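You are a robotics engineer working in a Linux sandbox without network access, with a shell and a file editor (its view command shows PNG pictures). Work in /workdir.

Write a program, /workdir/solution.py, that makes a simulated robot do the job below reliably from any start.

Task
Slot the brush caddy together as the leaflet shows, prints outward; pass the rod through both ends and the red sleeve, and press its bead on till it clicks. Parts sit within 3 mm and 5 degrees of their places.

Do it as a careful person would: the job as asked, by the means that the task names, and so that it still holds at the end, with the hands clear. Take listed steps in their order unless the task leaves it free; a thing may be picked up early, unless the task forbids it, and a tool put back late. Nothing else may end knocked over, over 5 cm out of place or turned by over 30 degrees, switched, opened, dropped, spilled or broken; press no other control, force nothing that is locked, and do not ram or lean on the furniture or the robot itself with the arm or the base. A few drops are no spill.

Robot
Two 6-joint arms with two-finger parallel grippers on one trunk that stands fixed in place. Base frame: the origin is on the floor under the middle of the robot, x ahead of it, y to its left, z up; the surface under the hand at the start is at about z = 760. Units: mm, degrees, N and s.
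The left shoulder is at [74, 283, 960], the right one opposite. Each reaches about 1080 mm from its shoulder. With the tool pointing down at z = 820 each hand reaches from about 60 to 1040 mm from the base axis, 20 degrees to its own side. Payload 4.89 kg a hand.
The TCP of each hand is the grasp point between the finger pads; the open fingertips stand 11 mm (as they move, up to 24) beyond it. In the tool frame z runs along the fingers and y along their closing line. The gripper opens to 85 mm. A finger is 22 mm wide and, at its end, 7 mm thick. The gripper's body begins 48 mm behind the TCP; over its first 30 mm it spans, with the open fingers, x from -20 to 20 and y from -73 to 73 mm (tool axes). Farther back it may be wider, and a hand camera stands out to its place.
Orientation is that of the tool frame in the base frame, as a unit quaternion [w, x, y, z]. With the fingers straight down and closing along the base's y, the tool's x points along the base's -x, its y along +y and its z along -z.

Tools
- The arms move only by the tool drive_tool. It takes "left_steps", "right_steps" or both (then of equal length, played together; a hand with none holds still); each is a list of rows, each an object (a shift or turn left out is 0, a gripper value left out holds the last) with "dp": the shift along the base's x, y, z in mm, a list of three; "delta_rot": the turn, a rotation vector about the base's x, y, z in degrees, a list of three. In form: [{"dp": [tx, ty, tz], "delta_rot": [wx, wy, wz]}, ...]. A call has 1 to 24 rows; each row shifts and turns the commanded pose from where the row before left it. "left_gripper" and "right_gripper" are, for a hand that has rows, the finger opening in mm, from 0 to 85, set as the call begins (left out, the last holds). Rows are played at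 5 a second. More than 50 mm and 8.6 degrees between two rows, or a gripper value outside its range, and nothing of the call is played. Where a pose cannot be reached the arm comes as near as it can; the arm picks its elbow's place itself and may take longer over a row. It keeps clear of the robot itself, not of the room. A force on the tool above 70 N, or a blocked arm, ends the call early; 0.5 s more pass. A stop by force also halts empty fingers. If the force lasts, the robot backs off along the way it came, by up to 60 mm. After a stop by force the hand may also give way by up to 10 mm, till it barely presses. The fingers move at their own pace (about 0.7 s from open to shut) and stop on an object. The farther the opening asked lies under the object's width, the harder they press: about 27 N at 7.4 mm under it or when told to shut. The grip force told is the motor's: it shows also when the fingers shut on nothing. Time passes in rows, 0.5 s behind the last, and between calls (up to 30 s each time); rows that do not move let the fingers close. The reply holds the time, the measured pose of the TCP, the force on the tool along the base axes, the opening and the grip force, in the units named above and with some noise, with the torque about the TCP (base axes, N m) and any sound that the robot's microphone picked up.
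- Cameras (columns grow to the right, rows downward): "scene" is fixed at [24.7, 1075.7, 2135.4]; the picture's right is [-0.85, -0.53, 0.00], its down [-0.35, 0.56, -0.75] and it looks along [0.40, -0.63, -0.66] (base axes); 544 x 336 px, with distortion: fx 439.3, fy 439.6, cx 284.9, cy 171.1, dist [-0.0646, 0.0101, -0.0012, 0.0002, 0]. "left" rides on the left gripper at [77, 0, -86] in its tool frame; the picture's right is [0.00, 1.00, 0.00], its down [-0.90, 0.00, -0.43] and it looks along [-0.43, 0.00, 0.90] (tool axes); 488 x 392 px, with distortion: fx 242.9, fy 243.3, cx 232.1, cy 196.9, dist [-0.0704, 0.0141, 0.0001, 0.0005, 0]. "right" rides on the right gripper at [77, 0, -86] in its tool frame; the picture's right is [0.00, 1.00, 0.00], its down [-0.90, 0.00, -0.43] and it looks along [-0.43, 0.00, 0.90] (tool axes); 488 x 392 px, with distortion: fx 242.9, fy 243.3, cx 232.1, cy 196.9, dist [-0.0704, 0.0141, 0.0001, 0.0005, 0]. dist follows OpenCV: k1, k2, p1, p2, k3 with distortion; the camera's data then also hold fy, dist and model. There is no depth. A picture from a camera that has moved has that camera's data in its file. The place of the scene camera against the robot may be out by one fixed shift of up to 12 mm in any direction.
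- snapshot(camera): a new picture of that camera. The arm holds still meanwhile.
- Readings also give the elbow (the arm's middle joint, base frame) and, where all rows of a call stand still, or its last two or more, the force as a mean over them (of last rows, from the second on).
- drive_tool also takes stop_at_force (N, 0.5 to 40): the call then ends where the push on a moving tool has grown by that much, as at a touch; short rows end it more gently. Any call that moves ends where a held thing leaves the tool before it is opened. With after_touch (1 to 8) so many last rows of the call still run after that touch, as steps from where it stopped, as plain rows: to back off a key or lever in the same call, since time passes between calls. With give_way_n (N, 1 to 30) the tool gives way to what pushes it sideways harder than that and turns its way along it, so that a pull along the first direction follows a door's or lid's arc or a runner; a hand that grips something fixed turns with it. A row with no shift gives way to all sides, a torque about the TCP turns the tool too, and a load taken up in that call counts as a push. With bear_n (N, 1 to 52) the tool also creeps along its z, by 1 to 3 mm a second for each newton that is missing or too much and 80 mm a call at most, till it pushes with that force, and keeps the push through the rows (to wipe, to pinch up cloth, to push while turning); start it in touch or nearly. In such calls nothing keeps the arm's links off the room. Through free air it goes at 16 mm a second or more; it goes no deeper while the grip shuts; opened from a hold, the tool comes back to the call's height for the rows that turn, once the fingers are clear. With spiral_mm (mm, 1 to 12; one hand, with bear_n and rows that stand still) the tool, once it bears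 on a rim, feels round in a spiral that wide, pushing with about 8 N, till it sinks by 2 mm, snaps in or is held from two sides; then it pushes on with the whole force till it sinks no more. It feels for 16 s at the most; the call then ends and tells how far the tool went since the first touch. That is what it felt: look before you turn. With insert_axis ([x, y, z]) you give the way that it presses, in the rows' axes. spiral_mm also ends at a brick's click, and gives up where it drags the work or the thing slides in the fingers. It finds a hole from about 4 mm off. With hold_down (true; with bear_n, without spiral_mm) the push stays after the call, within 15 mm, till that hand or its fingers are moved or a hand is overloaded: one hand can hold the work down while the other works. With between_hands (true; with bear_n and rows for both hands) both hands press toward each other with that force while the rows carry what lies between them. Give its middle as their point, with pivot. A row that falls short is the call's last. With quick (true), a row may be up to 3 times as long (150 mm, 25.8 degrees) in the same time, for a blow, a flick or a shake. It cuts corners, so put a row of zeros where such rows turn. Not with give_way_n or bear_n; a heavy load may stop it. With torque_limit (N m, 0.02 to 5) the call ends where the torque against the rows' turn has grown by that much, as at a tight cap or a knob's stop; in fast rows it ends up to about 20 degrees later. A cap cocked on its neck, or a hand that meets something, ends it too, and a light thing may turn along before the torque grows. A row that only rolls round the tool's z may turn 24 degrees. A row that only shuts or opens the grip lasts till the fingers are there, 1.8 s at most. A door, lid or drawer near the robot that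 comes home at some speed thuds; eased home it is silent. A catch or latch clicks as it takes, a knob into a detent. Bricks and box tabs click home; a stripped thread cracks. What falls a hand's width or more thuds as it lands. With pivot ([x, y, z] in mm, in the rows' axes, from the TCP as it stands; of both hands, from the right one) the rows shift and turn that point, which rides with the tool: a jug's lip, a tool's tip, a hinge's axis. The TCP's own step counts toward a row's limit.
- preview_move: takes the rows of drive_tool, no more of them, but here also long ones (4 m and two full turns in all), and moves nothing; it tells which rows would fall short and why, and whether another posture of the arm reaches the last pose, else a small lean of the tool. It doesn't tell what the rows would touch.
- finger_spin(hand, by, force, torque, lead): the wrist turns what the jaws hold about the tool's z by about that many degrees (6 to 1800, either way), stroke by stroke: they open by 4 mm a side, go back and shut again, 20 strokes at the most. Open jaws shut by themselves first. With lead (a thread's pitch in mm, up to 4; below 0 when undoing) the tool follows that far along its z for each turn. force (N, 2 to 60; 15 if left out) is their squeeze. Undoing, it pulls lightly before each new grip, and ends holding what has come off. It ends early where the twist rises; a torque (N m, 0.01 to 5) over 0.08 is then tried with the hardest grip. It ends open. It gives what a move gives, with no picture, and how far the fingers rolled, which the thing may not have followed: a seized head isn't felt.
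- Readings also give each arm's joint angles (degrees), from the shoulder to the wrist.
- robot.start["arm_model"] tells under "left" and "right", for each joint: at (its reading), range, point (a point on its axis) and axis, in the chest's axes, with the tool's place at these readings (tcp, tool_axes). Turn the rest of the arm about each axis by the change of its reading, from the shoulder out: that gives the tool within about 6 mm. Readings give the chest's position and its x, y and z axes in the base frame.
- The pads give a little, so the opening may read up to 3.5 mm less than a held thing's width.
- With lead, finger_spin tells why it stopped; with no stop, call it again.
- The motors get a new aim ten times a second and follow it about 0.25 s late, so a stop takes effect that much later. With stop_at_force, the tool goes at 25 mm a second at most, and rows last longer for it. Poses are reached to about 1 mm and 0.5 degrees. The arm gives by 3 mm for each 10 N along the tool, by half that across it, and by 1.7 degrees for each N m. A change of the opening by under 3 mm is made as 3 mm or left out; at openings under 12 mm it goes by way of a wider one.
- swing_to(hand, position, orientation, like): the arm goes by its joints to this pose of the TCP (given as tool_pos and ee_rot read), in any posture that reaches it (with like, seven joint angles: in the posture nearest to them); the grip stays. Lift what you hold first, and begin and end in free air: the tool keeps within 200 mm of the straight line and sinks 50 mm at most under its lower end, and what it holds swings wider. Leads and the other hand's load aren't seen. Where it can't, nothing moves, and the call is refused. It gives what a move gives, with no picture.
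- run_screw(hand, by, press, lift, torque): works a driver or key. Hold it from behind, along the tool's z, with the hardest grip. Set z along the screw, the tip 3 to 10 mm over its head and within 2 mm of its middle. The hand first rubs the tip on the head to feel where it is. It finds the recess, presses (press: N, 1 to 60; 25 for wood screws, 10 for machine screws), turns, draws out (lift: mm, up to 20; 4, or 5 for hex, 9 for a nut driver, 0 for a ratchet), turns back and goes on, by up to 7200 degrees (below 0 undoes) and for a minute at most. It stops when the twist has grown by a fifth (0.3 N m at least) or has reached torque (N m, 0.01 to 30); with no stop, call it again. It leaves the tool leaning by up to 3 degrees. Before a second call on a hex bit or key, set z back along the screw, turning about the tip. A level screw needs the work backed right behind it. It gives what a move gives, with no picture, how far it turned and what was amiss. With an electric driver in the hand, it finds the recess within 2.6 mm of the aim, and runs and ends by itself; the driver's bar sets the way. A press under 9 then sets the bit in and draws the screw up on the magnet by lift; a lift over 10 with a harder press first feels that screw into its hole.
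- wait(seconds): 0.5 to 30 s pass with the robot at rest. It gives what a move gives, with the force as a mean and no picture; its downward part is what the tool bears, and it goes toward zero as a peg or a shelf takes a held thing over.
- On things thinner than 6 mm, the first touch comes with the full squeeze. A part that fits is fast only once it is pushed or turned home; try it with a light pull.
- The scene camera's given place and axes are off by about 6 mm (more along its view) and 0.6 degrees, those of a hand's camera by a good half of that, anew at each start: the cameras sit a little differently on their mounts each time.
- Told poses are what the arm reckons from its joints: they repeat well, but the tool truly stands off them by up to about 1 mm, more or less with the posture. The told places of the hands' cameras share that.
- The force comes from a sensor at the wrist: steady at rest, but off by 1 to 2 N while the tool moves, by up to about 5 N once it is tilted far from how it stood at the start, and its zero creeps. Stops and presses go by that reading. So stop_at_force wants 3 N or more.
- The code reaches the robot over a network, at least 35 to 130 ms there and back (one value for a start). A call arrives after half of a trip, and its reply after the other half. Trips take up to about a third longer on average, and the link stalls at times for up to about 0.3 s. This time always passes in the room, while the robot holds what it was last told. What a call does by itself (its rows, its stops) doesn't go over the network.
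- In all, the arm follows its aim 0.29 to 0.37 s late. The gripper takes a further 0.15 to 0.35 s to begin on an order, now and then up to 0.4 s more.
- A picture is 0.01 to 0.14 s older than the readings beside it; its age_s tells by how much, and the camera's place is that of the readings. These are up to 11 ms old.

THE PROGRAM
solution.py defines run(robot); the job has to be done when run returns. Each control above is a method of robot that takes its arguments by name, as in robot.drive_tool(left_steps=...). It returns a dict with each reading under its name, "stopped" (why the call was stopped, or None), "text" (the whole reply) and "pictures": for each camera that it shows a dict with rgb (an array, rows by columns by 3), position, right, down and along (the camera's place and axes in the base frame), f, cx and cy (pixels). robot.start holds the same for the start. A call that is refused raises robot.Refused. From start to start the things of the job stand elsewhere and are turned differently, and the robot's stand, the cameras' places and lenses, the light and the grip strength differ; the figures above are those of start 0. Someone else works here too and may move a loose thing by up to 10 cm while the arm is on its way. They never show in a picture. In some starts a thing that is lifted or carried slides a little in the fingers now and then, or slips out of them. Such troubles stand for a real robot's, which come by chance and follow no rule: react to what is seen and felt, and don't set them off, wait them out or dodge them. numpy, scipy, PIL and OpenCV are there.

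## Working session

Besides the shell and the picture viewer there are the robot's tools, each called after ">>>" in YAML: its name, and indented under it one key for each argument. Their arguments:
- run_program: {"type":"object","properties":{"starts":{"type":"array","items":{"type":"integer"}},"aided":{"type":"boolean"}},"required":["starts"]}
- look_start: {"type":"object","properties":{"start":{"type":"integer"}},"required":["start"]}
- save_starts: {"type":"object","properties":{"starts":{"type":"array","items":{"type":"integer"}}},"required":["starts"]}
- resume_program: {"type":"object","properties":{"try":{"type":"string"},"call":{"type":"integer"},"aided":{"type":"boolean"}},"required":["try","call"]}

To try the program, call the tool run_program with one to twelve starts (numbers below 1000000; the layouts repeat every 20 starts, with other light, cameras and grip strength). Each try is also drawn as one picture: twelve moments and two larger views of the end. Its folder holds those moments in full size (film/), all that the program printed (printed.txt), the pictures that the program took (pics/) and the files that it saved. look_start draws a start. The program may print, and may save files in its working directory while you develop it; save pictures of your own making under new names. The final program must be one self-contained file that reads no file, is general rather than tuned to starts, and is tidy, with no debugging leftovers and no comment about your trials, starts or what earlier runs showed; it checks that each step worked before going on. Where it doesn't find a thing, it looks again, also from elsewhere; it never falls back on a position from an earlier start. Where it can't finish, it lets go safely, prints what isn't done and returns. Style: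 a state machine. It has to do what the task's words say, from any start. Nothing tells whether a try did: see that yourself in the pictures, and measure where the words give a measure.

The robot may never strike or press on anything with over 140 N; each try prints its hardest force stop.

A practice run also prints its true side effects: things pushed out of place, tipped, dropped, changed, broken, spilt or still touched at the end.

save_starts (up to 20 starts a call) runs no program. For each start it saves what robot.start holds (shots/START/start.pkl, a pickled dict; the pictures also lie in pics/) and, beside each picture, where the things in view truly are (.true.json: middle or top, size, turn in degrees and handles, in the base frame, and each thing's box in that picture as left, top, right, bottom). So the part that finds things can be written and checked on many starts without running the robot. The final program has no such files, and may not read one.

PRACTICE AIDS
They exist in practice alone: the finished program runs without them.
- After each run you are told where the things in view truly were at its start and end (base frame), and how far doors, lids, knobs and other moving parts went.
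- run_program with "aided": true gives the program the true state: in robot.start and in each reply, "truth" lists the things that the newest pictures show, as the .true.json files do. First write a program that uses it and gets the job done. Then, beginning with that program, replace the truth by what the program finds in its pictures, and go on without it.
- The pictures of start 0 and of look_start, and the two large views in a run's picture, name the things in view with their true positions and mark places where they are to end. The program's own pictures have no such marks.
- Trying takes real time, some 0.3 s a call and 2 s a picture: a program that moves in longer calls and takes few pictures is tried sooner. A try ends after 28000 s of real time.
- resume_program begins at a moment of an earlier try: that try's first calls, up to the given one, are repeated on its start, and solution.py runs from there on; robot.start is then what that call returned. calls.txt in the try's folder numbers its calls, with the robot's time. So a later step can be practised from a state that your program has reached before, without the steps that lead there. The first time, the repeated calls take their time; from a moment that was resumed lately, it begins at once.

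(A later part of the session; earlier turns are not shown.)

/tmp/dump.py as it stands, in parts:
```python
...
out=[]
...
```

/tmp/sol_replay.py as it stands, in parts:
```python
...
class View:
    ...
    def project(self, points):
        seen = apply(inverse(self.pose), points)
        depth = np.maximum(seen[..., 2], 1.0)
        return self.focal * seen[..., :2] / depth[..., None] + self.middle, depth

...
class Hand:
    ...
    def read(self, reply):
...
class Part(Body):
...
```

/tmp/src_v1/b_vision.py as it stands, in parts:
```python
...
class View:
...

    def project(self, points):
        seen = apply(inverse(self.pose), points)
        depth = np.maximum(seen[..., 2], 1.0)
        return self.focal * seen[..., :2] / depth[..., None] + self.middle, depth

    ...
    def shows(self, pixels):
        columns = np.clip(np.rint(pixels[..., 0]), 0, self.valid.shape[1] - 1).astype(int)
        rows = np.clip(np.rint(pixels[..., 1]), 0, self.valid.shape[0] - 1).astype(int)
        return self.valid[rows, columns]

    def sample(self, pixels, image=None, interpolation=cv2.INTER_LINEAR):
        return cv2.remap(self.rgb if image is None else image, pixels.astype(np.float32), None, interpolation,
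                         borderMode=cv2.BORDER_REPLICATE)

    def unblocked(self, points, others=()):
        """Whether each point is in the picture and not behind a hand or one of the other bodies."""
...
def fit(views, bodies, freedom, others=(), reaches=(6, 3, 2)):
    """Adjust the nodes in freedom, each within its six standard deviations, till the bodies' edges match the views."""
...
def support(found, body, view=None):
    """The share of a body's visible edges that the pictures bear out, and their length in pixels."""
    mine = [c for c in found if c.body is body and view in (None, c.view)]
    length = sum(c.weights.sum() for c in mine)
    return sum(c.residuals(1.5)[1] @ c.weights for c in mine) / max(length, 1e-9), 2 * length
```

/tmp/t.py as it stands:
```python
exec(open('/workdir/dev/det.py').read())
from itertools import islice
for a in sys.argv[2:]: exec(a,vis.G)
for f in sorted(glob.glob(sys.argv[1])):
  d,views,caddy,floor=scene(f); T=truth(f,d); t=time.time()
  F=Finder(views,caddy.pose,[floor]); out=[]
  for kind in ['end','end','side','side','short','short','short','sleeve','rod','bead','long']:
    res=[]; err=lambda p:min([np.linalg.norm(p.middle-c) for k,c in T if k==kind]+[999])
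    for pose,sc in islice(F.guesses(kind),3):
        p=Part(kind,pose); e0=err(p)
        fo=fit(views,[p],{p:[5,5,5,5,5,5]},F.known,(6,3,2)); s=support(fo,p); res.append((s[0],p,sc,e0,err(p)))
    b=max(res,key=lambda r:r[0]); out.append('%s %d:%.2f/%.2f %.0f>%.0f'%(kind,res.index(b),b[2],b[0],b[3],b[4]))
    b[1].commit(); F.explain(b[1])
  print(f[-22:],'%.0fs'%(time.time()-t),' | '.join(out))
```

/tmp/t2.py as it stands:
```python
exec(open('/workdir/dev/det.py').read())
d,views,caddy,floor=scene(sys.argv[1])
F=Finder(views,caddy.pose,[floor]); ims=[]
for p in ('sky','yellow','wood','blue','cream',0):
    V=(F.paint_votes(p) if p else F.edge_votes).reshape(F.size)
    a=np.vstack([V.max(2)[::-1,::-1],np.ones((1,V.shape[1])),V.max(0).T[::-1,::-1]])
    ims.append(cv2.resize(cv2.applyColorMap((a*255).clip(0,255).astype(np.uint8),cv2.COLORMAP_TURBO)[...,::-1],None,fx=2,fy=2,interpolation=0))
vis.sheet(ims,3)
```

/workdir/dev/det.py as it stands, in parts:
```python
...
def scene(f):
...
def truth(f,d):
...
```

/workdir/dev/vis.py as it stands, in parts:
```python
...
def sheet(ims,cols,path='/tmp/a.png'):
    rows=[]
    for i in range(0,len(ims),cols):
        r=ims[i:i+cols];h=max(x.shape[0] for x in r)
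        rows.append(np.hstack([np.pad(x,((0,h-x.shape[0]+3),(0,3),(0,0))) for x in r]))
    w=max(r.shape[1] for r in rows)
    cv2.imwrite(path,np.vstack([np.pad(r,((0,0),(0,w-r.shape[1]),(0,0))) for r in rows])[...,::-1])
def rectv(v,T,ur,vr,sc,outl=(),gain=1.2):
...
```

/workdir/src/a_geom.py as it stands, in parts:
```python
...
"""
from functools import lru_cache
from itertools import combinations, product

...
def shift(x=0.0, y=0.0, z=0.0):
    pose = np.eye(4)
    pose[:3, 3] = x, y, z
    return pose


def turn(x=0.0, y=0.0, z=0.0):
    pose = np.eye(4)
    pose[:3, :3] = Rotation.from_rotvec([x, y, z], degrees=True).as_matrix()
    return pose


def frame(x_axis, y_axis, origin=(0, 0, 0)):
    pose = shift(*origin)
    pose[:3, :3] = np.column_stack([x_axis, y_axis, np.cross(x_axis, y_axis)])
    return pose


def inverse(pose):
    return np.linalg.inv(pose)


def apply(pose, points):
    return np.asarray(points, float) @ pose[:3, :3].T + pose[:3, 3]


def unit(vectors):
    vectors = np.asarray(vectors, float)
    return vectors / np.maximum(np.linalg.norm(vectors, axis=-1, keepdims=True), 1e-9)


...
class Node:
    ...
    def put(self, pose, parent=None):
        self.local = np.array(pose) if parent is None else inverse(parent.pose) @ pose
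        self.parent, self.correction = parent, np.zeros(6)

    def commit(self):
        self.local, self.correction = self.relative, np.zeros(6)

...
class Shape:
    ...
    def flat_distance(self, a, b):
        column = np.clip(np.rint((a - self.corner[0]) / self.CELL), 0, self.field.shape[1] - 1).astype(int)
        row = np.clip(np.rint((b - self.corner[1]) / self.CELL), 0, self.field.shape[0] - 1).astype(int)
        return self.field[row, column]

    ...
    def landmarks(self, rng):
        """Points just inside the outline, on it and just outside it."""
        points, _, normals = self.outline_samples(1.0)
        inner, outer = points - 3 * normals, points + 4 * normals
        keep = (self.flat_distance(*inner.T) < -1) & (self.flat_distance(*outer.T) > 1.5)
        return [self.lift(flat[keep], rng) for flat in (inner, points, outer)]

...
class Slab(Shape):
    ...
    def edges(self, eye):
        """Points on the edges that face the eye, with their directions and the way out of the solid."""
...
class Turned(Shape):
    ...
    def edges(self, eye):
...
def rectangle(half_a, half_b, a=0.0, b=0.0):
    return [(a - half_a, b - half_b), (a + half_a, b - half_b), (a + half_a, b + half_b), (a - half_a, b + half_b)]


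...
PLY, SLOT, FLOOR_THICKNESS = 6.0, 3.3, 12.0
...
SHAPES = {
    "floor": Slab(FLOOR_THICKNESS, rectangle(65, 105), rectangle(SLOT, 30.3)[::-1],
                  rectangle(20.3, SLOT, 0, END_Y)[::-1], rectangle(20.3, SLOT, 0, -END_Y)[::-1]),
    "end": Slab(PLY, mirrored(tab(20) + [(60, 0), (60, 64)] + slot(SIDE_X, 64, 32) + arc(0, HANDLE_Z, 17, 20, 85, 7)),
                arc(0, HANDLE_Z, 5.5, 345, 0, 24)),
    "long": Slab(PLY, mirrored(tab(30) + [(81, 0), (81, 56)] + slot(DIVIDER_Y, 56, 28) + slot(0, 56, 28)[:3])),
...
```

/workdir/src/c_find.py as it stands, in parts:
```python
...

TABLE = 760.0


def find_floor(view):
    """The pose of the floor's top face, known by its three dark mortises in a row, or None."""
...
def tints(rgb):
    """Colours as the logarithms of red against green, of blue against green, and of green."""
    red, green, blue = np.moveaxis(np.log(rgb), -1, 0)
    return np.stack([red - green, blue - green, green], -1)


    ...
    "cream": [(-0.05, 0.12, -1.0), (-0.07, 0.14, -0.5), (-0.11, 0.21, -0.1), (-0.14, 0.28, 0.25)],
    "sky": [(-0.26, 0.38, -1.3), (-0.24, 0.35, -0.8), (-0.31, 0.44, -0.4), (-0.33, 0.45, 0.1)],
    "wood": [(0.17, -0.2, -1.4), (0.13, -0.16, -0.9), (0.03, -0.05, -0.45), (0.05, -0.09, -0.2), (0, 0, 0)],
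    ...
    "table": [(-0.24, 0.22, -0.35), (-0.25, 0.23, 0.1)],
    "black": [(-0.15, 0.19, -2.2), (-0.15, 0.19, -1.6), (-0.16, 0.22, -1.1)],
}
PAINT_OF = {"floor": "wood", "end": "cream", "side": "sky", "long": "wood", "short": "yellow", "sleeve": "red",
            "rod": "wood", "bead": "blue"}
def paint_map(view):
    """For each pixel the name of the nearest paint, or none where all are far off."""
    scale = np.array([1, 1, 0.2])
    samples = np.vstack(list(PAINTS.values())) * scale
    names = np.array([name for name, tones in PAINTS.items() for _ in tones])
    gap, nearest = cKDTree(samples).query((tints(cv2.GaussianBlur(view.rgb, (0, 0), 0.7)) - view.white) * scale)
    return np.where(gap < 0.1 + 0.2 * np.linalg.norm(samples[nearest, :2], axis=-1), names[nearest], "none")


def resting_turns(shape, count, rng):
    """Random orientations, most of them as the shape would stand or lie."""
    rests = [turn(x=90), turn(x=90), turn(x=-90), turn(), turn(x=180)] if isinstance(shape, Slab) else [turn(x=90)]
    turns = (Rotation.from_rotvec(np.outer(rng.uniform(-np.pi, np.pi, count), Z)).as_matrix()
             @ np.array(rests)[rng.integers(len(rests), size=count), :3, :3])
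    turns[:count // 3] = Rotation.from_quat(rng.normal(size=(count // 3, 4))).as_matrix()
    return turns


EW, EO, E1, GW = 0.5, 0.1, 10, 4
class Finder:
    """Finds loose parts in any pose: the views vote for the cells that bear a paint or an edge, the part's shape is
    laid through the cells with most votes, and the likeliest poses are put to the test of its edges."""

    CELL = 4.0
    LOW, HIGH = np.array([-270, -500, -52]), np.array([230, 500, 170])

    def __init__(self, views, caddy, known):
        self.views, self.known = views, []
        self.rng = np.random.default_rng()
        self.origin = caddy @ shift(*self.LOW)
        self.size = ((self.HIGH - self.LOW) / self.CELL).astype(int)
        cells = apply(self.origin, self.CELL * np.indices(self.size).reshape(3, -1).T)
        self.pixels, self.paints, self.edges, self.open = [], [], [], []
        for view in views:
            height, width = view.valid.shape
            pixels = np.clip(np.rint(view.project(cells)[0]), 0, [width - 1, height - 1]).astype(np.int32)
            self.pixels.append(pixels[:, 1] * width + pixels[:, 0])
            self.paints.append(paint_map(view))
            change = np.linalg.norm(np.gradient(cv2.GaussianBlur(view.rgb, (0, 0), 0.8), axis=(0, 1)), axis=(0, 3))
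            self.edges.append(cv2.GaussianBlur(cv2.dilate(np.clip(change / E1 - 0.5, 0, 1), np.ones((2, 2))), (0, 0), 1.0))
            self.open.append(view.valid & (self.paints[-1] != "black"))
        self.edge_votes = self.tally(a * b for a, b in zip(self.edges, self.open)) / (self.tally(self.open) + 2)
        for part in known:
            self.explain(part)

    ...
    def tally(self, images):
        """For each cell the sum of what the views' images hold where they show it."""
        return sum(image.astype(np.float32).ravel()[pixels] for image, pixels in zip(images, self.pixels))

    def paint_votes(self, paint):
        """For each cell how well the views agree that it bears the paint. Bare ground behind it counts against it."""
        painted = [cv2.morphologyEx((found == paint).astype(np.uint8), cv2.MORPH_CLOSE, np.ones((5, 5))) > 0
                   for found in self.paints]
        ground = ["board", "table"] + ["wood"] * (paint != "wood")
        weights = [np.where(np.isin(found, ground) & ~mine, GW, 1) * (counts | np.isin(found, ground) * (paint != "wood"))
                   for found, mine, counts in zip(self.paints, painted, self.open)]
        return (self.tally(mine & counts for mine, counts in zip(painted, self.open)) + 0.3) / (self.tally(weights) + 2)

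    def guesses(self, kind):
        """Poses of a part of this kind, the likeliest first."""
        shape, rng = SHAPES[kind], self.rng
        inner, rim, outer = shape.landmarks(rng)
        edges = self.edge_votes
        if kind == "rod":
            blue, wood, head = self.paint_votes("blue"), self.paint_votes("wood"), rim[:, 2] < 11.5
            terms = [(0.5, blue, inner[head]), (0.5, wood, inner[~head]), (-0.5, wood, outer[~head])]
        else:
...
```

View /tmp/a.png

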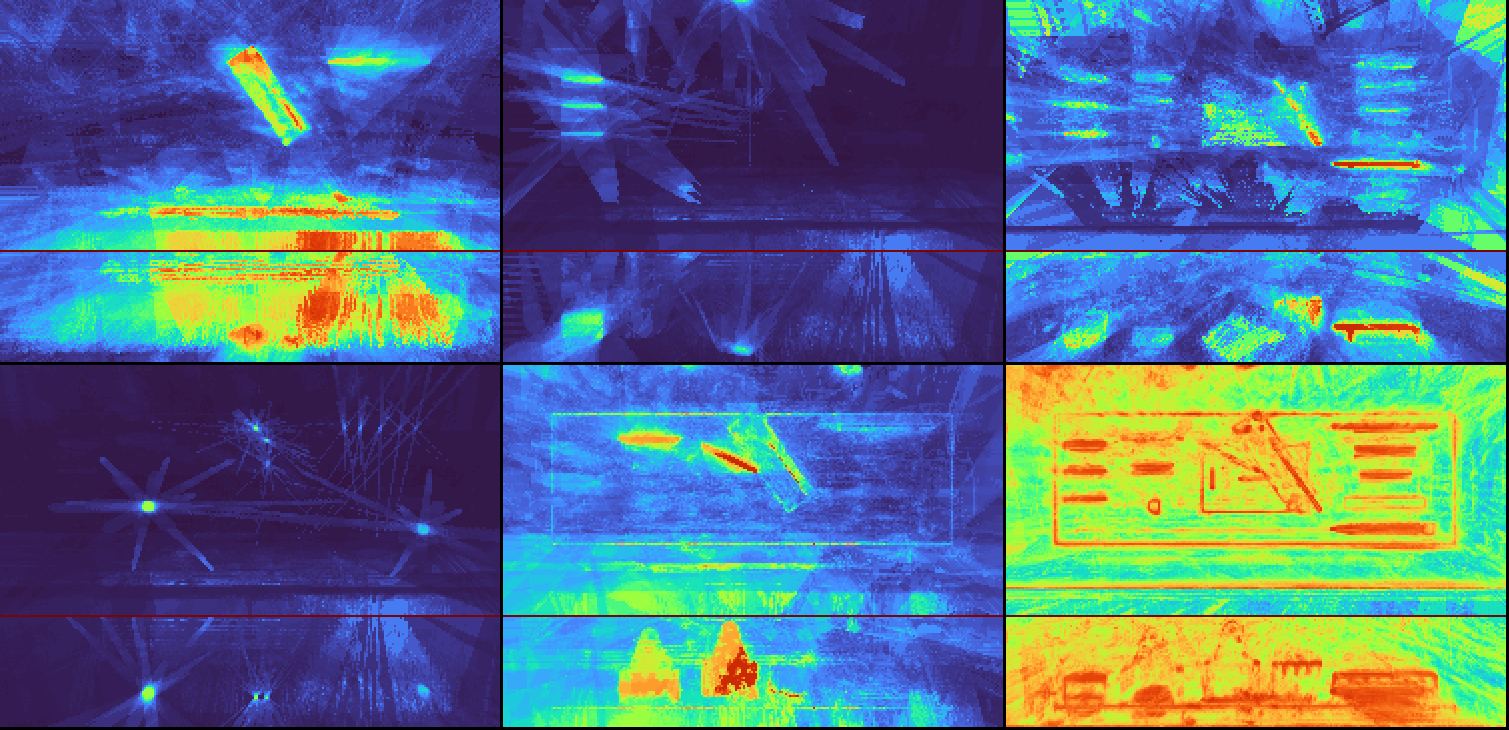

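```bash
cd /workdir; python - <<'E'
s=open('src/c_find.py').read()
a=s.index('    def paint_votes'); b=s.index('    def guesses')
s=s[:a]+'''    def paint_votes(self, paint):
        """For each cell how well the views agree that it bears the paint. Bare ground behind it counts against it."""
        ground = ["board", "table"] + ["wood"] * (paint != "wood")
        ayes = [(cv2.GaussianBlur((found == paint).astype(np.float32), (0, 0), 1.0) > 0.45) & counts
                for found, counts in zip(self.paints, self.open)]
        noes = [GW * cv2.erode(np.isin(found, ground).astype(np.uint8), np.ones((3, 3))) * view.valid + NW * (counts & ~aye)
                for view, found, counts, aye in zip(self.views, self.paints, self.open, ayes)]
        ayes = self.tally(ayes)
        return (ayes + 0.3) / (ayes + self.tally(noes) + 2.5)

'''+s[b:]
s=s.replace("EW, EO, E1, GW = 0.5, 0.1, 10, 4","EW, EO, E1, GW, NW, FAR = 0.5, 0.1, 14, 3, 0.5, 600")
s=s.replace('''            pixels = np.clip(np.rint(view.project(cells)[0]), 0, [width - 1, height - 1]).astype(np.int32)
            self.pixels.append(pixels[:, 1] * width + pixels[:, 0])''','''            pixels, depth = view.project(cells)
            pixels = np.clip(np.rint(pixels), 0, [width - 1, height - 1]).astype(np.int32)
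            self.pixels.append((pixels[:, 1] * width + pixels[:, 0]) * (depth > 60) * (depth < FAR))''')
s=s.replace("LOW, HIGH = np.array([-270, -500, -52]), np.array([230, 500, 170])","LOW, HIGH = np.array([-240, -480, -52]), np.array([220, 480, 160])")
s=s.replace('''    return np.where(gap < 0.1''','''    return np.where(gap < 0.1''').replace('''"black": [(-0.15, 0.19, -2.2), (-0.15, 0.19, -1.6), (-0.16, 0.22, -1.1)],''','''"black": [(-0.3, 0.5, -2.4), (-0.15, 0.19, -2.4), (-0.25, 0.36, -1.8), (-0.15, 0.19, -1.6), (-0.16, 0.22, -1.1)],''').replace('(-0.26, 0.38, -1.3), (-0.24','(-0.26, 0.38, -1.15), (-0.24')
s=s.replace('''cKDTree(samples).query((tints(cv2.GaussianBlur(view.rgb, (0, 0), 0.7)) - view.white) * scale)''','''cKDTree(samples).query((tints(cv2.GaussianBlur(view.rgb, (0, 0), 0.8) + 1) - view.white) * scale)''')
open('src/c_find.py','w').write(s)
E
export OMP_NUM_THREADS=1 OPENBLAS_NUM_THREADS=1; python /tmp/t.py 'runs/014_start1*/det.pkl' > /tmp/o1 & python /tmp/t.py 'runs/014_start[358]/det.pkl'; wait; cat /tmp/o1;python /tmp/t2.py runs/014_start1/det.pkl
```

```text
uns/014_start3/det.pkl 19s end 2:0.57/0.54 4>3 | end 0:0.60/0.74 6>2 | side 0:0.64/0.83 2>1 | side 1:0.55/0.80 1>0 | short 0:0.57/0.81 4>1 | short 1:0.46/0.71 5>1 | short 0:0.52/0.66 3>1 | sleeve 0:0.51/0.76 3>1 | rod 1:0.79/0.74 2>1 | bead 0:0.58/0.55 3>2 | long 0:0.60/0.78 2>0
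uns/014_start5/det.pkl 16s end 2:0.54/0.67 1>1 | end 0:0.55/0.62 6>1 | side 0:0.60/0.83 2>1 | side 0:0.58/0.72 3>1 | short 0:0.68/0.85 1>1 | short 1:0.50/0.71 6>1 | short 0:0.48/0.66 9>1 | sleeve 0:0.52/0.78 5>1 | rod 1:0.82/0.72 3>2 | bead 0:0.69/0.65 4>2 | long 1:0.61/0.74 4>1
uns/014_start8/det.pkl 19s end 1:0.56/0.70 6>1 | end 1:0.56/0.81 3>1 | side 0:0.71/0.88 2>0 | side 0:0.60/0.79 2>1 | short 1:0.49/0.73 2>0 | short 0:0.54/0.74 2>0 | short 0:0.47/0.74 2>0 | sleeve 0:0.52/0.84 3>1 | rod 0:0.92/0.79 2>1 | bead 0:0.70/0.69 2>2 | long 0:0.93/0.89 3>1
uns/014_start1/det.pkl 19s end 1:0.54/0.77 6>1 | end 0:0.56/0.67 2>1 | side 2:0.55/0.76 8>1 | side 0:0.59/0.75 1>0 | short 2:0.48/0.71 10>1 | short 1:0.46/0.72 6>1 | short 0:0.43/0.72 1>1 | sleeve 2:0.44/0.79 5>0 | rod 0:0.94/0.83 3>1 | bead 0:0.70/0.58 1>1 | long 2:0.61/0.81 4>1
ns/014_start12/det.pkl 15s end 1:0.59/0.85 2>1 | end 1:0.54/0.62 4>3 | side 1:0.57/0.56 29>29 | side 2:0.40/0.34 785>791 | short 2:0.50/0.71 8>5 | short 2:0.50/0.89 2>1 | short 1:0.52/0.74 5>3 | sleeve 1:0.48/0.86 5>0 | rod 1:0.45/0.32 999>999 | bead 2:0.30/0.57 8>4 | long 2:0.81/0.86 3>0
ns/014_start16/det.pkl 17s end 2:0.52/0.75 2>1 | end 0:0.57/0.61 6>6 | side 1:0.58/0.46 30>31 | side 1:0.36/0.19 418>416 | short 1:0.68/0.85 5>1 | short 0:0.54/0.74 3>1 | short 2:0.45/0.72 4>1 | sleeve 0:0.51/0.72 3>1 | rod 1:0.79/0.66 3>2 | bead 0:0.70/0.76 3>1 | long 0:0.85/0.80 3>2
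```

View /tmp/a.png

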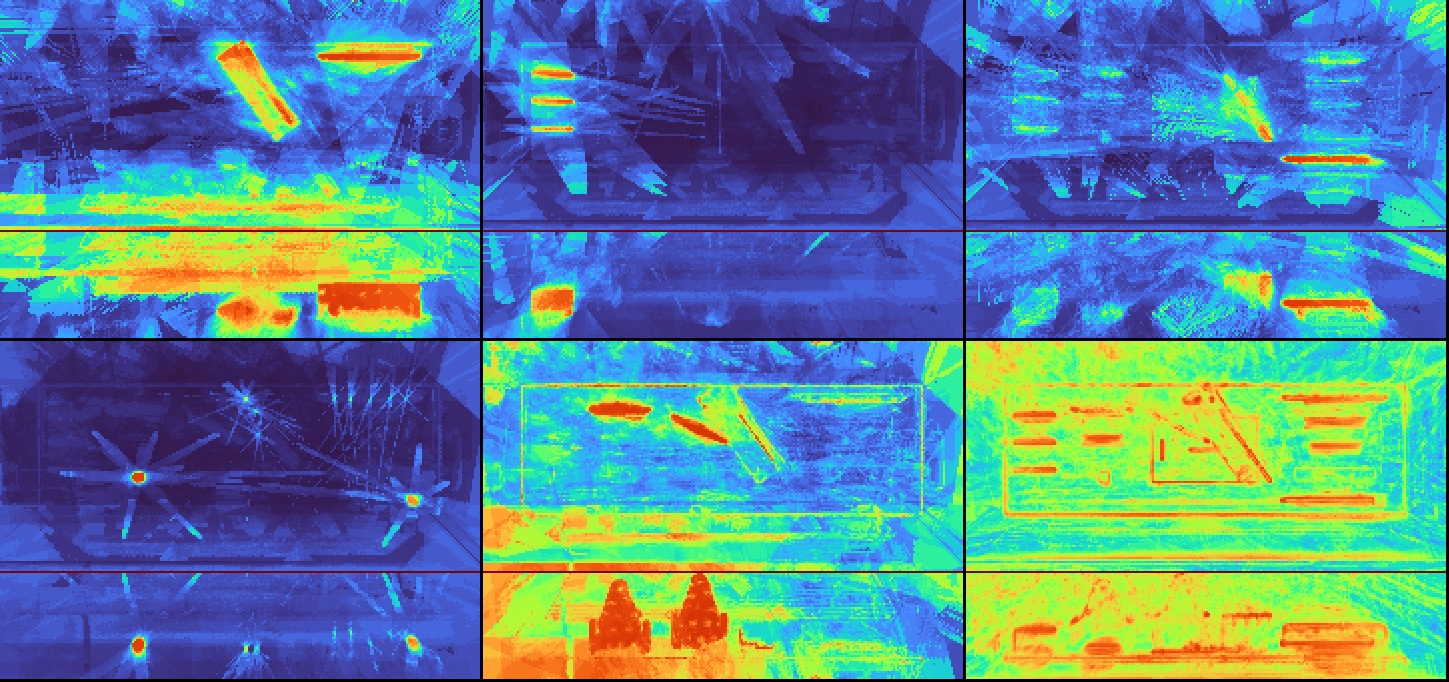

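```bash
cd /workdir; python - <<'E'
s=open('src/c_find.py').read()
s=s[:s.index('def resting_turns')]
s+='''def random_turns(shape, count, rng):
    """Random orientations, most of them as the shape would stand or lie."""
    rests = [turn(x=90), turn(x=90), turn(x=-90), turn(), turn(x=180)] if isinstance(shape, Slab) else [turn(x=90)]
    turns = (Rotation.from_rotvec(np.outer(rng.uniform(-np.pi, np.pi, count), Z)).as_matrix()
             @ np.array(rests)[rng.integers(len(rests), size=count), :3, :3])
    turns[:count // 3] = Rotation.from_quat(rng.normal(size=(count // 3, 4))).as_matrix()
    return turns


def climb(score, turns, places, rng):
    """Improve many poses at once by ever smaller random steps. Returns them with their scores."""
    for spread in np.geomspace(12, 1, 30):
        steps = spread * rng.normal(size=(len(turns), 16, 6)) * (rng.random((len(turns), 16, 6)) < 0.4)
        steps[:, 0] = 0
        twists = Rotation.from_rotvec(steps[..., :3].reshape(-1, 3), degrees=True).as_matrix()
        turns, places = turns[:, None] @ twists.reshape(-1, 16, 3, 3), places[:, None] + steps[..., 3:] @ turns.swapaxes(1, 2)
        scores = score(turns, places)
        best = np.arange(len(turns)), scores.argmax(1)
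        turns, places, scores = turns[best], places[best], scores[best]
    return turns, places, scores


def shows_print(views, plate, others):
    """Whether the plate's print is on its +z face: the face that the views show with more of other colours."""
    grid = plate.points[(plate.points[:, 2] > 0) & (plate.shape.flat_distance(*plate.points[:, :2].T) < -7)]
    verdict = 0.0
    for view in views:
        eye = apply(inverse(plate.pose), view.pose[:3, 3])
        points = apply(plate.pose, grid * [1, 1, np.sign(eye[2])])
        points = points[view.unblocked(points, others)]
        if abs(unit(eye)[2]) > 0.3 and len(points) > 40:
            hues = tints(view.sample(view.project(points)[0][None])[0])[:, :2]
            mottled = np.mean(np.linalg.norm(hues - np.median(hues, 0), axis=1) > 0.09)
            verdict += len(points) * unit(eye)[2] * np.clip(mottled - 0.1, -0.1, 0.1)
    return verdict > 0


EW, EO, E1, GW, NW, FAR, RW, BON, SIL = 0.5, 0.25, 14, 3, 0.5, 600, 0.6, 0.04, 1
class Finder:
    """Finds loose parts in any pose. The views vote for the cells that bear a paint or an edge, a part's shape is
    laid through the cells with most votes, and the likeliest poses are put to the test of its edges."""

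    CELL = 4.0
    LOW, HIGH = np.array([-240, -480, -52]), np.array([220, 480, 160])

    def __init__(self, views, caddy, known):
        self.views, self.known, self.rng = views, [], np.random.default_rng()
        self.origin = caddy @ shift(*self.LOW)
        self.size = ((self.HIGH - self.LOW) / self.CELL).astype(int)
        cells = self.LOW + self.CELL * np.indices(self.size).reshape(3, -1).T
        self.possible = (np.abs(cells[:, 0]) < 160) | (cells[:, 2] < 10)
        self.pixels = [self.pixel_numbers(view, apply(caddy, cells[self.possible])) for view in views]
        self.paints = [paint_map(view) for view in views]
        self.open = [view.valid & (paints != "black") for view, paints in zip(views, self.paints)]
        self.edge_votes = (self.tally(self.edge_map(view) * counts for view, counts in zip(views, self.open))
                           / (self.tally(self.open) + 2))
        for part in known:
            self.explain(part)

    @staticmethod
    def pixel_numbers(view, points):
        """The pixel that shows each point; for points out of sight it is one that is never valid."""
        pixels, depth = view.project(points)
        pixels = np.clip(np.rint(pixels), 0, np.array(view.valid.shape[::-1]) - 1).astype(np.int32)
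        return (pixels[:, 1] * view.valid.shape[1] + pixels[:, 0]) * (depth > 60) * (depth < FAR)

    @staticmethod
    def edge_map(view):
        change = np.linalg.norm(np.gradient(cv2.GaussianBlur(view.rgb, (0, 0), 0.8), axis=(0, 1)), axis=(0, 3))
        return cv2.GaussianBlur(np.clip(change / E1 - 0.4, 0, 1), (0, 0), 1.0)

    def explain(self, part):
        """Take the pixels that show a known part out of the vote."""
        self.known.append(part)
        own = [PAINT_OF[part.kind], "none"] + ["blue"] * (part.kind == "rod")
        for view, paints, unexplained in zip(self.views, self.paints, self.open):
            pixels, depth = view.project(apply(part.pose, part.points))
            covered = np.zeros(paints.shape, np.uint8)
            for pixel, distance in zip(pixels[view.shows(pixels)], depth[view.shows(pixels)]):
                cv2.circle(covered, np.rint(pixel).astype(int).tolist(), round(4 * view.focal / distance), 1, -1)
            unexplained &= ~((covered > 0) & np.isin(paints, own))

    def tally(self, images):
        """For each cell the sum of what the views' images hold where they show it."""
        total = np.zeros(len(self.possible), np.float32)
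        total[self.possible] = sum(image.astype(np.float32).ravel()[pixels] for image, pixels in zip(images, self.pixels))
        return total

    def paint_votes(self, paint):
        """For each cell how well the views agree that it bears the paint. Bare ground behind it counts against it."""
        ground = ["board", "table"] + ["wood"] * (paint != "wood")
        ayes = [(cv2.GaussianBlur((paints == paint).astype(np.float32), (0, 0), 1.0) > 0.45) & counts
                for paints, counts in zip(self.paints, self.open)]
        noes = [GW * cv2.erode(np.isin(paints, ground).astype(np.uint8), np.ones((3, 3))) * view.valid + NW * (counts & ~aye)
                for view, paints, counts, aye in zip(self.views, self.paints, self.open, ayes)]
        ayes = self.tally(ayes)
        return (ayes + 0.3) / (ayes + self.tally(noes) + 2.5)

    def guesses(self, kind):
        """Distinct poses for a part of this kind, the likeliest first."""
        shape, rng = SHAPES[kind], self.rng
        inner, rim, outer = shape.landmarks(rng)
        paint = self.paint_votes(PAINT_OF[kind])
        if kind == "rod":
            head = rim[:, 2] < 11.5
            terms = [(0.5, self.paint_votes("blue"), inner[head]), (0.5, paint, inner[~head]), (-0.4, paint, outer[~head])]
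        else:
            terms = [(1, paint, inner), (-RW, paint, outer)]
        terms.append((EW if PAINT_OF[kind] == "wood" else EO, self.edge_votes, rim))
        _, seed_votes, seed_points = terms[0]
        middle = seed_points.mean(0)

        def score(turns, places):
            total = BON * (np.abs(turns[..., 2, 2]) < 0.05)
            for weight, votes, points in terms:
                points = (points[::1 + len(points) // 64] - middle) @ turns.swapaxes(-1, -2) + places[..., None, :]
                cells = np.moveaxis(np.rint(points / self.CELL).astype(int), -1, 0)
                total += weight * votes[np.ravel_multi_index(cells, self.size, "clip")].mean(-1)
            return total

        odds = np.maximum(seed_votes - 0.5 * seed_votes.max(), 0).astype(float) ** 3
        seeds = np.column_stack(np.unravel_index(rng.choice(len(odds), 30000, p=odds / odds.sum()), self.size))
        turns = random_turns(shape, len(seeds), rng)
        places = self.CELL * seeds - np.einsum("nij,nj->ni", turns, rng.choice(seed_points, len(seeds)) - middle)
        best = np.argsort(-score(turns, places))[:200]
        turns, places, scores = climb(score, turns[best], places[best], rng)
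        tried = []
        for index in np.argsort(-scores):
            pose = self.origin @ frame(*turns[index].T[:2], places[index]) @ shift(*-middle)
            if all(np.percentile(earlier.query(apply(pose, rim))[0], 90) > 14 for earlier in tried):
                tried.append(cKDTree(apply(pose, rim)))
                yield pose

    def test(self, kind, pose):
        """A part fitted from this pose on, first to its paint's outline, and the share of its edges that are there."""
        part = Part(kind, pose)
        near = [i for i, view in enumerate(self.views) if self.pixel_numbers(view, part.middle[None])[0]]
        if SIL and PAINT_OF[kind] != "wood":
            fit([self.views[i].showing(self.paints[i] == PAINT_OF[kind]) for i in near], [part], {part: [5] * 6}, self.known, (6, 3))
        found = fit([self.views[i] for i in near], [part], {part: [5] * 6}, self.known, (5, 3, 2))
        part.commit()
        share, length = support(found, part)
        return share * length / (length + 20), part
'''
open('src/c_find.py','w').write(s)
s=open('src/b_vision.py').read()
s=s.replace('''    def project(self, points):''','''    def showing(self, mask):
        """The same view with nothing in it but the mask, its small holes filled."""
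        view = copy(self)
        mask = cv2.morphologyEx(mask.astype(np.float32), cv2.MORPH_CLOSE, np.ones((3, 3)))
        view.rgb = np.dstack([30 * cv2.GaussianBlur(mask, (0, 0), 1.0)] * 3)
        return view

    def project(self, points):''')
open('src/b_vision.py','w').write(s)
s=open('src/a_geom.py').read()
s=s.replace("from functools","from copy import copy\nfrom functools")
open('src/a_geom.py','w').write(s)
E
cat > /tmp/t.py <<'E'
exec(open('/workdir/dev/det.py').read())
from itertools import islice
for a in sys.argv[2:]: exec(a,vis.G)
for f in sorted(glob.glob(sys.argv[1])):
  d,views,caddy,floor=scene(f); T=truth(f,d); t=time.time()
  F=Finder(views,caddy.pose,[floor]); out=[]
  for kind in ['end','end','side','side','short','short','short','sleeve','rod','bead','long']:
    res=[]; err=lambda p:min([np.linalg.norm(p.middle-c) for k,c in T if k==kind]+[999])
    for pose in islice(F.guesses(kind),2):
        e0=err(Part(kind,pose)); s,p=F.test(kind,pose); res.append((s,p,e0,err(p)))
    b=max(res,key=lambda r:r[0]); out.append('%s%d %.2f %.0f>%.0f'%(kind[:2],res.index(b),b[0],b[2],b[3]))
    F.explain(b[1])
  print(f[-16:-8],'%.0fs'%(time.time()-t),'|'.join(out))
E
export OMP_NUM_THREADS=1 OPENBLAS_NUM_THREADS=1; python /tmp/t.py 'runs/014*/det.pkl' SIL=0 > /tmp/o1 & python /tmp/t.py 'runs/014*/det.pkl'; wait; echo; cat /tmp/o1
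```

```text
4_start1 19s en1 0.77 6>1|en0 0.67 2>1|si1 0.75 2>0|si0 0.52 4>8|sh1 0.73 3>1|sh1 0.71 2>1|sh0 0.59 2>3|sl0 0.79 3>0|ro0 0.82 4>1|be0 0.66 4>2|lo0 0.81 1>1
_start12 19s en0 0.84 5>1|en0 0.76 1>1|si1 0.54 29>30|si0 0.58 21>19|sh1 0.71 8>5|sh1 0.88 2>1|sh0 0.73 4>3|sl0 0.85 2>0|ro1 0.40 999>999|be0 0.49 5>1|lo0 0.86 3>0
_start16 20s en0 0.61 5>3|en0 0.75 3>1|si0 0.68 3>1|si0 0.67 3>1|sh0 0.84 2>1|sh1 0.68 8>5|sh0 0.76 3>1|sl0 0.71 8>1|ro0 0.61 5>5|be0 0.76 2>1|lo0 0.80 4>2
4_start3 19s en0 0.74 6>2|en0 0.66 4>1|si0 0.82 2>1|si0 0.42 5>3|sh0 0.80 3>1|sh1 0.60 9>5|sh0 0.60 2>3|sl0 0.75 1>1|ro0 0.75 1>1|be0 0.75 0>1|lo0 0.78 3>0
4_start5 20s en0 0.67 2>1|en0 0.68 6>1|si0 0.82 2>1|si0 0.72 2>1|sh0 0.84 1>1|sh0 0.70 3>1|sh0 0.72 5>2|sl0 0.77 4>1|ro0 0.71 2>2|be0 0.60 3>2|lo0 0.45 4>3
4_start8 20s en0 0.69 1>1|en0 0.81 2>1|si0 0.88 3>0|si1 0.64 23>21|sh1 0.74 2>0|sh0 0.73 2>0|sh0 0.73 2>0|sl1 0.84 9>1|ro0 0.79 1>1|be0 0.70 5>4|lo0 0.89 3>1

4_start1 15s en1 0.77 4>1|en0 0.67 6>1|si1 0.75 2>0|si0 0.47 5>8|sh1 0.67 2>1|sh1 0.71 2>1|sh0 0.62 2>1|sl0 0.79 2>0|ro0 0.82 3>1|be0 0.64 3>1|lo0 0.81 1>1
_start12 16s en0 0.84 5>1|en0 0.74 5>1|si1 0.51 29>30|si0 0.56 18>16|sh0 0.73 2>1|sh0 0.75 9>1|sh0 0.88 1>1|sl0 0.85 2>0|ro0 0.39 942>942|be1 0.26 418>418|lo0 0.86 1>0
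_start16 18s en0 0.69 5>2|en0 0.76 2>1|si0 0.68 3>1|si1 0.51 6>11|sh0 0.84 3>1|sh0 0.73 2>1|sh0 0.63 9>5|sl0 0.71 4>1|ro0 0.65 3>2|be0 0.65 2>2|lo0 0.80 4>2
4_start3 16s en0 0.73 6>2|en0 0.66 3>1|si0 0.82 2>1|si0 0.50 6>4|sh0 0.80 5>1|sh1 0.75 8>2|sh0 0.65 3>1|sl0 0.76 4>1|ro0 0.73 1>1|be0 0.62 5>2|lo0 0.78 2>0
4_start5 17s en0 0.67 5>1|en0 0.69 2>1|si0 0.82 2>1|si0 0.72 2>1|sh0 0.84 2>1|sh1 0.69 11>1|sh0 0.65 5>1|sl0 0.77 1>1|ro0 0.71 1>2|be0 0.63 3>2|lo0 0.74 4>1
4_start8 18s en1 0.67 5>1|en0 0.54 6>3|si0 0.88 2>0|si0 0.79 2>1|sh1 0.74 3>0|sh0 0.73 2>0|sh0 0.73 2>0|sl0 0.84 3>1|ro0 0.79 2>1|be0 0.73 4>3|lo0 0.89 2>1
```

```bash
cd /workdir; cat > /tmp/t3.py <<'E'
exec(open('/workdir/dev/det.py').read())
d,views,caddy,floor=scene('/workdir/runs/014_start8/det.pkl')
ims=[]
for i,z,yr in ((0,6,(140,400)),(10,6,(-400,-140))):
    ims.append(vis.rectv(views[i],caddy.pose@shift(z=z)@turn(z=-90),(-yr[1],-yr[0]),(-130,130),2.5,[rectangle(a,b,-y,x) for x,y,a,b in ((20,205,30,9),(-55,202,6,15),(5,-260,45,9),(55,-260,60,9),(-100,-324,6,12),(-100,-189,6,12))],1.6))
P=frame(-Y,Z)
r=[vis.rectv(views[1],caddy.pose@shift(20-9,205,-12)@P,(-50,50),(-10,40),4,[rectangle(30,9,0,9)],1.8),vis.rectv(views[11],caddy.pose@shift(5-9,-260,-12)@P,(-80,80),(-10,40),4,[rectangle(45,9,0,9)],1.8),vis.rectv(views[11],caddy.pose@shift(55-9,-260,-12)@P,(-80,80),(-10,40),4,[rectangle(60,9,0,9)],1.8)]
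ims.append(np.vstack([np.pad(a,((0,4),(0,640-a.shape[1]),(0,0))) for a in r]))
vis.sheet(ims,3)
E
python /tmp/t3.py
```

```text
(no output)
```

View /tmp/a.png

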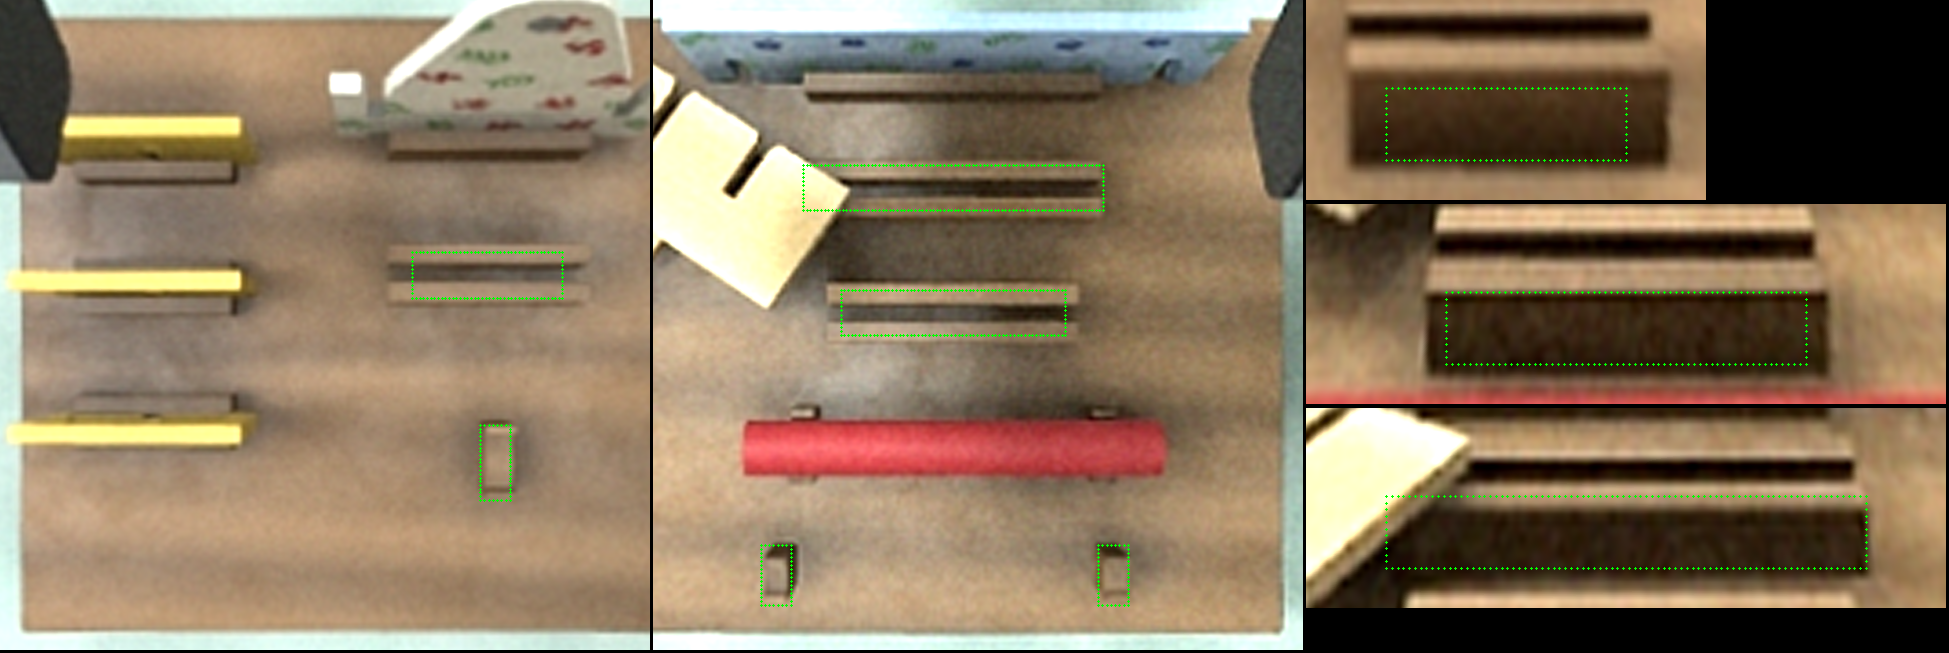

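```bash
cd /workdir; python - <<'E'
s=open('src/c_find.py').read()
a=s.index('def random_turns'); b=s.index('def shows_print')
s=s[:a]+'''def resting_turns(shape, count, rng):
    """Random orientations in which the shape would stand or lie on a level top."""
    rests = [turn(x=90), turn(x=90), turn(x=-90), turn()] if isinstance(shape, Slab) else [turn(x=90)]
    spins = Rotation.from_rotvec(np.outer(rng.uniform(-np.pi, np.pi, count), Z)).as_matrix()
    return spins @ np.array(rests)[rng.integers(len(rests), size=count), :3, :3]


def climb(score, turns, places, freedom, rng):
    """Improve many poses at once by ever smaller random steps. Returns them with their scores."""
    for spread in np.geomspace(12, 1, 24):
        steps = spread * np.multiply(freedom, rng.normal(size=(len(turns), 12, 6)) * (rng.random((len(turns), 12, 6)) < 0.5))
        steps[:, 0] = 0
        twists = Rotation.from_rotvec(steps[..., 3:].reshape(-1, 3), degrees=True).as_matrix()
        turns, places = twists.reshape(-1, 12, 3, 3) @ turns[:, None], places[:, None] + steps[..., :3]
        scores = score(turns, places)
        best = np.arange(len(turns)), scores.argmax(1)
        turns, places, scores = turns[best], places[best], scores[best]
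    return turns, places, scores


'''+s[b:]
a=s.index('    def guesses')
s=s[:a]+'''    def evidence(self, kind):
        """What speaks for a part of this kind: weights, each for some votes at some points of the part."""
        inner, rim, outer = SHAPES[kind].landmarks(self.rng)
        paint = self.paint_votes(PAINT_OF[kind])
        if kind == "rod":
            head = rim[:, 2] < 11.5
            terms = [(0.5, self.paint_votes("blue"), inner[head]), (0.5, paint, inner[~head]), (-0.4, paint, outer[~head])]
        else:
            terms = [(1, paint, inner), (-RW, paint, outer)]
        return terms + [(EW if PAINT_OF[kind] == "wood" else EO, self.edge_votes, rim)]

    def guesses(self, kind, evidence, resting):
        """Distinct poses for a part of this kind, the likeliest first."""
        shape, rng, rim = SHAPES[kind], self.rng, evidence[-1][2]
        _, seed_votes, seed_points = evidence[0]
        middle = seed_points.mean(0)

        def score(turns, places):
            total = 0
            for weight, votes, points in evidence:
                points = (points[::1 + len(points) // 64] - middle) @ turns.swapaxes(-1, -2) + places[..., None, :]
                cells = np.moveaxis(np.rint((points - self.LOW) / self.CELL).astype(int), -1, 0)
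                total += weight * votes[np.ravel_multi_index(cells, self.size, "clip")].mean(-1)
            return total

        odds = np.maximum(seed_votes - 0.5 * seed_votes.max(), 0).astype(float) ** 3
        seeds = self.cells[rng.choice(len(odds), 20000, p=odds / odds.sum())]
        turns = resting_turns(shape, len(seeds), rng) if resting else Rotation.from_quat(rng.normal(size=(len(seeds), 4))).as_matrix()
        places = seeds - np.einsum("nij,nj->ni", turns, rng.choice(seed_points, len(seeds)) - middle)
        freedom = [1, 1, 1, not resting, not resting, 1]
        if resting and isinstance(shape, Slab):
            foot = np.minimum(turns[:, 2] * (shape.low - middle), turns[:, 2] * (shape.high - middle)).sum(1)
            places[:, 2], freedom[2] = LEVELS[np.abs(places[:, 2] + foot - LEVELS[:, None]).argmin(0)] - foot, 0
        best = np.argsort(-score(turns, places))[:200]
        turns, places, scores = climb(score, turns[best], places[best], freedom, rng)
        tried = []
        for index in np.argsort(-scores):
            pose = self.caddy @ frame(*turns[index].T[:2], places[index]) @ shift(*-middle)
            if all(np.percentile(earlier.query(apply(pose, rim))[0], 90) > 14 for earlier in tried):
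                tried.append(cKDTree(apply(pose, rim)))
                yield pose

    def test(self, kind, pose):
        """The share of its edges that a part has in the views when it is fitted from this pose on, and that part."""
        part = Part(kind, pose)
        near = [view for view in self.views if self.pixel_numbers(view, part.middle[None])[0]]
        share, length = support(fit(near, [part], {part: [4] * 6}, self.known, (5, 3, 2)), part)
        part.commit()
        return share * length / (length + 20), part

    def find(self, kind):
        """One more part of this kind, or None."""
        evidence = self.evidence(kind)
        tests = [self.test(kind, pose) for resting in (True, False)
                 for pose in islice(self.guesses(kind, evidence, resting), 2)]
        part = max(tests, key=itemgetter(0))[1]
        middle = (part.shape.low + part.shape.high) / 2
        flipped = self.test(kind, part.pose @ shift(*middle) @ turn(x=180) @ shift(*-middle))
        share, part = max(tests + [flipped], key=itemgetter(0))
        self.log = tests + [flipped], part
        if share < 0.45:
            return None
        if kind in PRINTED and not shows_print(self.views, part, self.known):
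            part.put(part.pose @ turn(y=180))
        self.explain(part)
        return part
'''
s=s.replace('''        self.views, self.known, self.rng = views, [], np.random.default_rng()
        self.origin = caddy @ shift(*self.LOW)
''','''        self.views, self.caddy, self.known, self.rng = views, caddy, [], np.random.default_rng()
''').replace('''        cells = self.LOW + self.CELL * np.indices(self.size).reshape(3, -1).T
        self.possible = (np.abs(cells[:, 0]) < 160) | (cells[:, 2] < 10)
        self.pixels = [self.pixel_numbers(view, apply(caddy, cells[self.possible])) for view in views]
''','''        self.cells = self.LOW + self.CELL * np.indices(self.size).reshape(3, -1).T
        self.possible = (np.abs(self.cells[:, 0]) < 160) | (self.cells[:, 2] < 10)
        self.pixels = [self.pixel_numbers(view, apply(caddy, self.cells[self.possible])) for view in views]
''')
s=s.replace('TABLE = 760.0\n','TABLE = 760.0\nLEVELS = np.array([0, -FLOOR_THICKNESS, -FLOOR_THICKNESS - 40])\nPRINTED = ("end", "side")\n')
open('src/c_find.py','w').write(s)
s=open('src/b_vision.py').read()
a=s.index('    def showing'); b=s.index('    def project')
open('src/b_vision.py','w').write(s[:a]+s[b:])
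s=open('src/a_geom.py').read()
s=s.replace("from copy import copy\n","").replace("import combinations, product","import combinations, islice, product\nfrom operator import itemgetter")
open('src/a_geom.py','w').write(s)
E
cat > /tmp/t.py <<'E'
exec(open('/workdir/dev/det.py').read())
for a in sys.argv[2:]: exec(a,vis.G)
for f in sorted(glob.glob(sys.argv[1])):
  d,views,caddy,floor=scene(f); T=truth(f,d); t=time.time()
  F=Finder(views,caddy.pose,[floor]); out=[]
  for kind in ['end','end','side','side','short','short','short','sleeve','rod','bead','long']:
    err=lambda p:min([np.linalg.norm(p.middle-c) for k,c in T if k==kind]+[999])
    p=F.find(kind); res,b=F.log; i=[r[1] for r in res].index(b); P=b.pose
    ori='' if kind in('sleeve',) else ('U' if P[2,1]>.95 else 'D' if P[2,1]<-.95 else 'f')+(('+' if P[0,2]<-.5 or P[2,2]>.5 else '-') if kind in PRINTED else '') if b.is_plate else '%+.0f'%P[1,2]
    out.append('%s%d %.2f %.0f%s%s'%(kind[:2],i,res[i][0],err(b),ori,'' if p else '!'))
  print(f[-16:-4],'%.0fs'%(time.time()-t),'|'.join(out))
E
export OMP_NUM_THREADS=1 OPENBLAS_NUM_THREADS=1; python /tmp/t.py '/tmp/det/013_start[0-4]*.pkl' > /tmp/o1 & python /tmp/t.py 'runs/014*/det.pkl'; wait; echo; cat /tmp/o1
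```

```text
4_start1/det 32s en1 0.77 1U+|en2 0.67 1U+|si0 0.77 1U+|si2 0.75 0f+|sh1 0.73 1U|sh1 0.71 1U|sh1 0.71 1U|sl4 0.79 0|ro0 0.82 1+1|be1 0.78 1-1|lo2 0.81 1U
_start12/det 31s en2 0.82 1f-|en2 0.57 4U+|si4 0.70 0D+|si2 0.55 5U+|sh3 0.88 1f|sh0 0.75 1U|sh2 0.70 5U|sl0 0.86 0|ro4 0.51 999-1|be0 0.55 3+1|lo2 0.86 0f
_start16/det 32s en3 0.59 6U+|en2 0.74 1f+|si0 0.68 1U+|si4 0.66 0U+|sh2 0.84 1U|sh2 0.73 1U|sh3 0.74 1U|sl2 0.71 1|ro2 0.65 2+1|be0 0.76 1-1|lo2 0.80 2f
4_start3/det 30s en1 0.74 2U+|en0 0.43 7U+!|si1 0.82 1f-|si0 0.79 0U+|sh2 0.80 1U|sh3 0.74 2U|sh4 0.73 1U|sl0 0.76 1|ro0 0.70 1+1|be0 0.74 1+1|lo2 0.78 0U
4_start5/det 31s en0 0.59 1U+|en0 0.58 2U+|si0 0.82 1f+|si2 0.72 1U+|sh2 0.85 1f|sh4 0.72 2U|sh4 0.73 1U|sl2 0.77 1|ro0 0.71 2+1|be0 0.62 2+0|lo0 0.74 1U
4_start8/det 31s en2 0.80 1f+|en0 0.56 2U+|si0 0.88 0f+|si2 0.75 1U+|sh3 0.74 0U|sh3 0.73 0U|sh4 0.74 0U|sl0 0.84 1|ro0 0.79 1+1|be2 0.75 4+0|lo2 0.89 1f

t/013_start0 23s en1 0.56 1U+|en0 0.62 0U+|si0 0.66 0U+|si3 0.58 5U+|sh1 0.45 11U!|sh1 0.47 4U|sh3 0.44 242D!|sl2 0.78 0|ro2 0.92 0+1|be2 0.58 2+0|lo2 0.63 6U
/013_start10 24s en0 0.52 2U+|en0 0.68 0U+|si0 0.66 3U+|si4 0.71 0U+|sh0 0.59 0U|sh1 0.76 0U|sh0 0.48 0U|sl0 0.88 0|ro0 0.92 0+1|be1 0.61 1-0|lo2 0.64 6U
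/013_start13 23s en1 0.70 0U+|en2 0.64 0U+|si0 0.69 1U+|si4 0.62 2D+|sh1 0.45 9U!|sh1 0.45 9U!|sh0 0.44 0U!|sl0 0.74 0|ro0 0.92 0+1|be2 0.52 1-0|lo1 0.48 42U
/013_start17 23s en0 0.52 0U+|en0 0.69 0U+|si0 0.70 1U+|si2 0.69 5U+|sh0 0.43 23U!|sh4 0.49 10U|sh4 0.40 3U!|sl2 0.83 0|ro0 0.92 0+1|be0 0.61 1-0|lo0 0.72 0U
t/013_start2 22s en0 0.50 0U+|en0 0.49 2U+|si0 0.64 0U+|si4 0.46 12U+|sh3 0.51 3U|sh4 0.51 2U|sh4 0.61 15U|sl0 0.78 0|ro0 0.90 0+1|be2 0.66 2+1|lo0 0.69 0U
t/013_start3 22s en0 0.60 1U+|en0 0.61 0U+|si0 0.56 3U+|si4 0.49 7U+|sh3 0.48 30f|sh0 0.43 2U!|sh1 0.43 1U!|sl2 0.71 0|ro0 0.92 0+1|be1 0.56 0-0|lo0 0.69 0U
t/013_start4 23s en2 0.57 6U+|en2 0.66 0U+|si0 0.70 1U+|si4 0.55 13U+|sh4 0.52 246f|sh0 0.47 0U|sh0 0.58 0U|sl4 0.84 0|ro0 0.92 0+1|be2 0.61 2+0|lo0 0.72 0U
```

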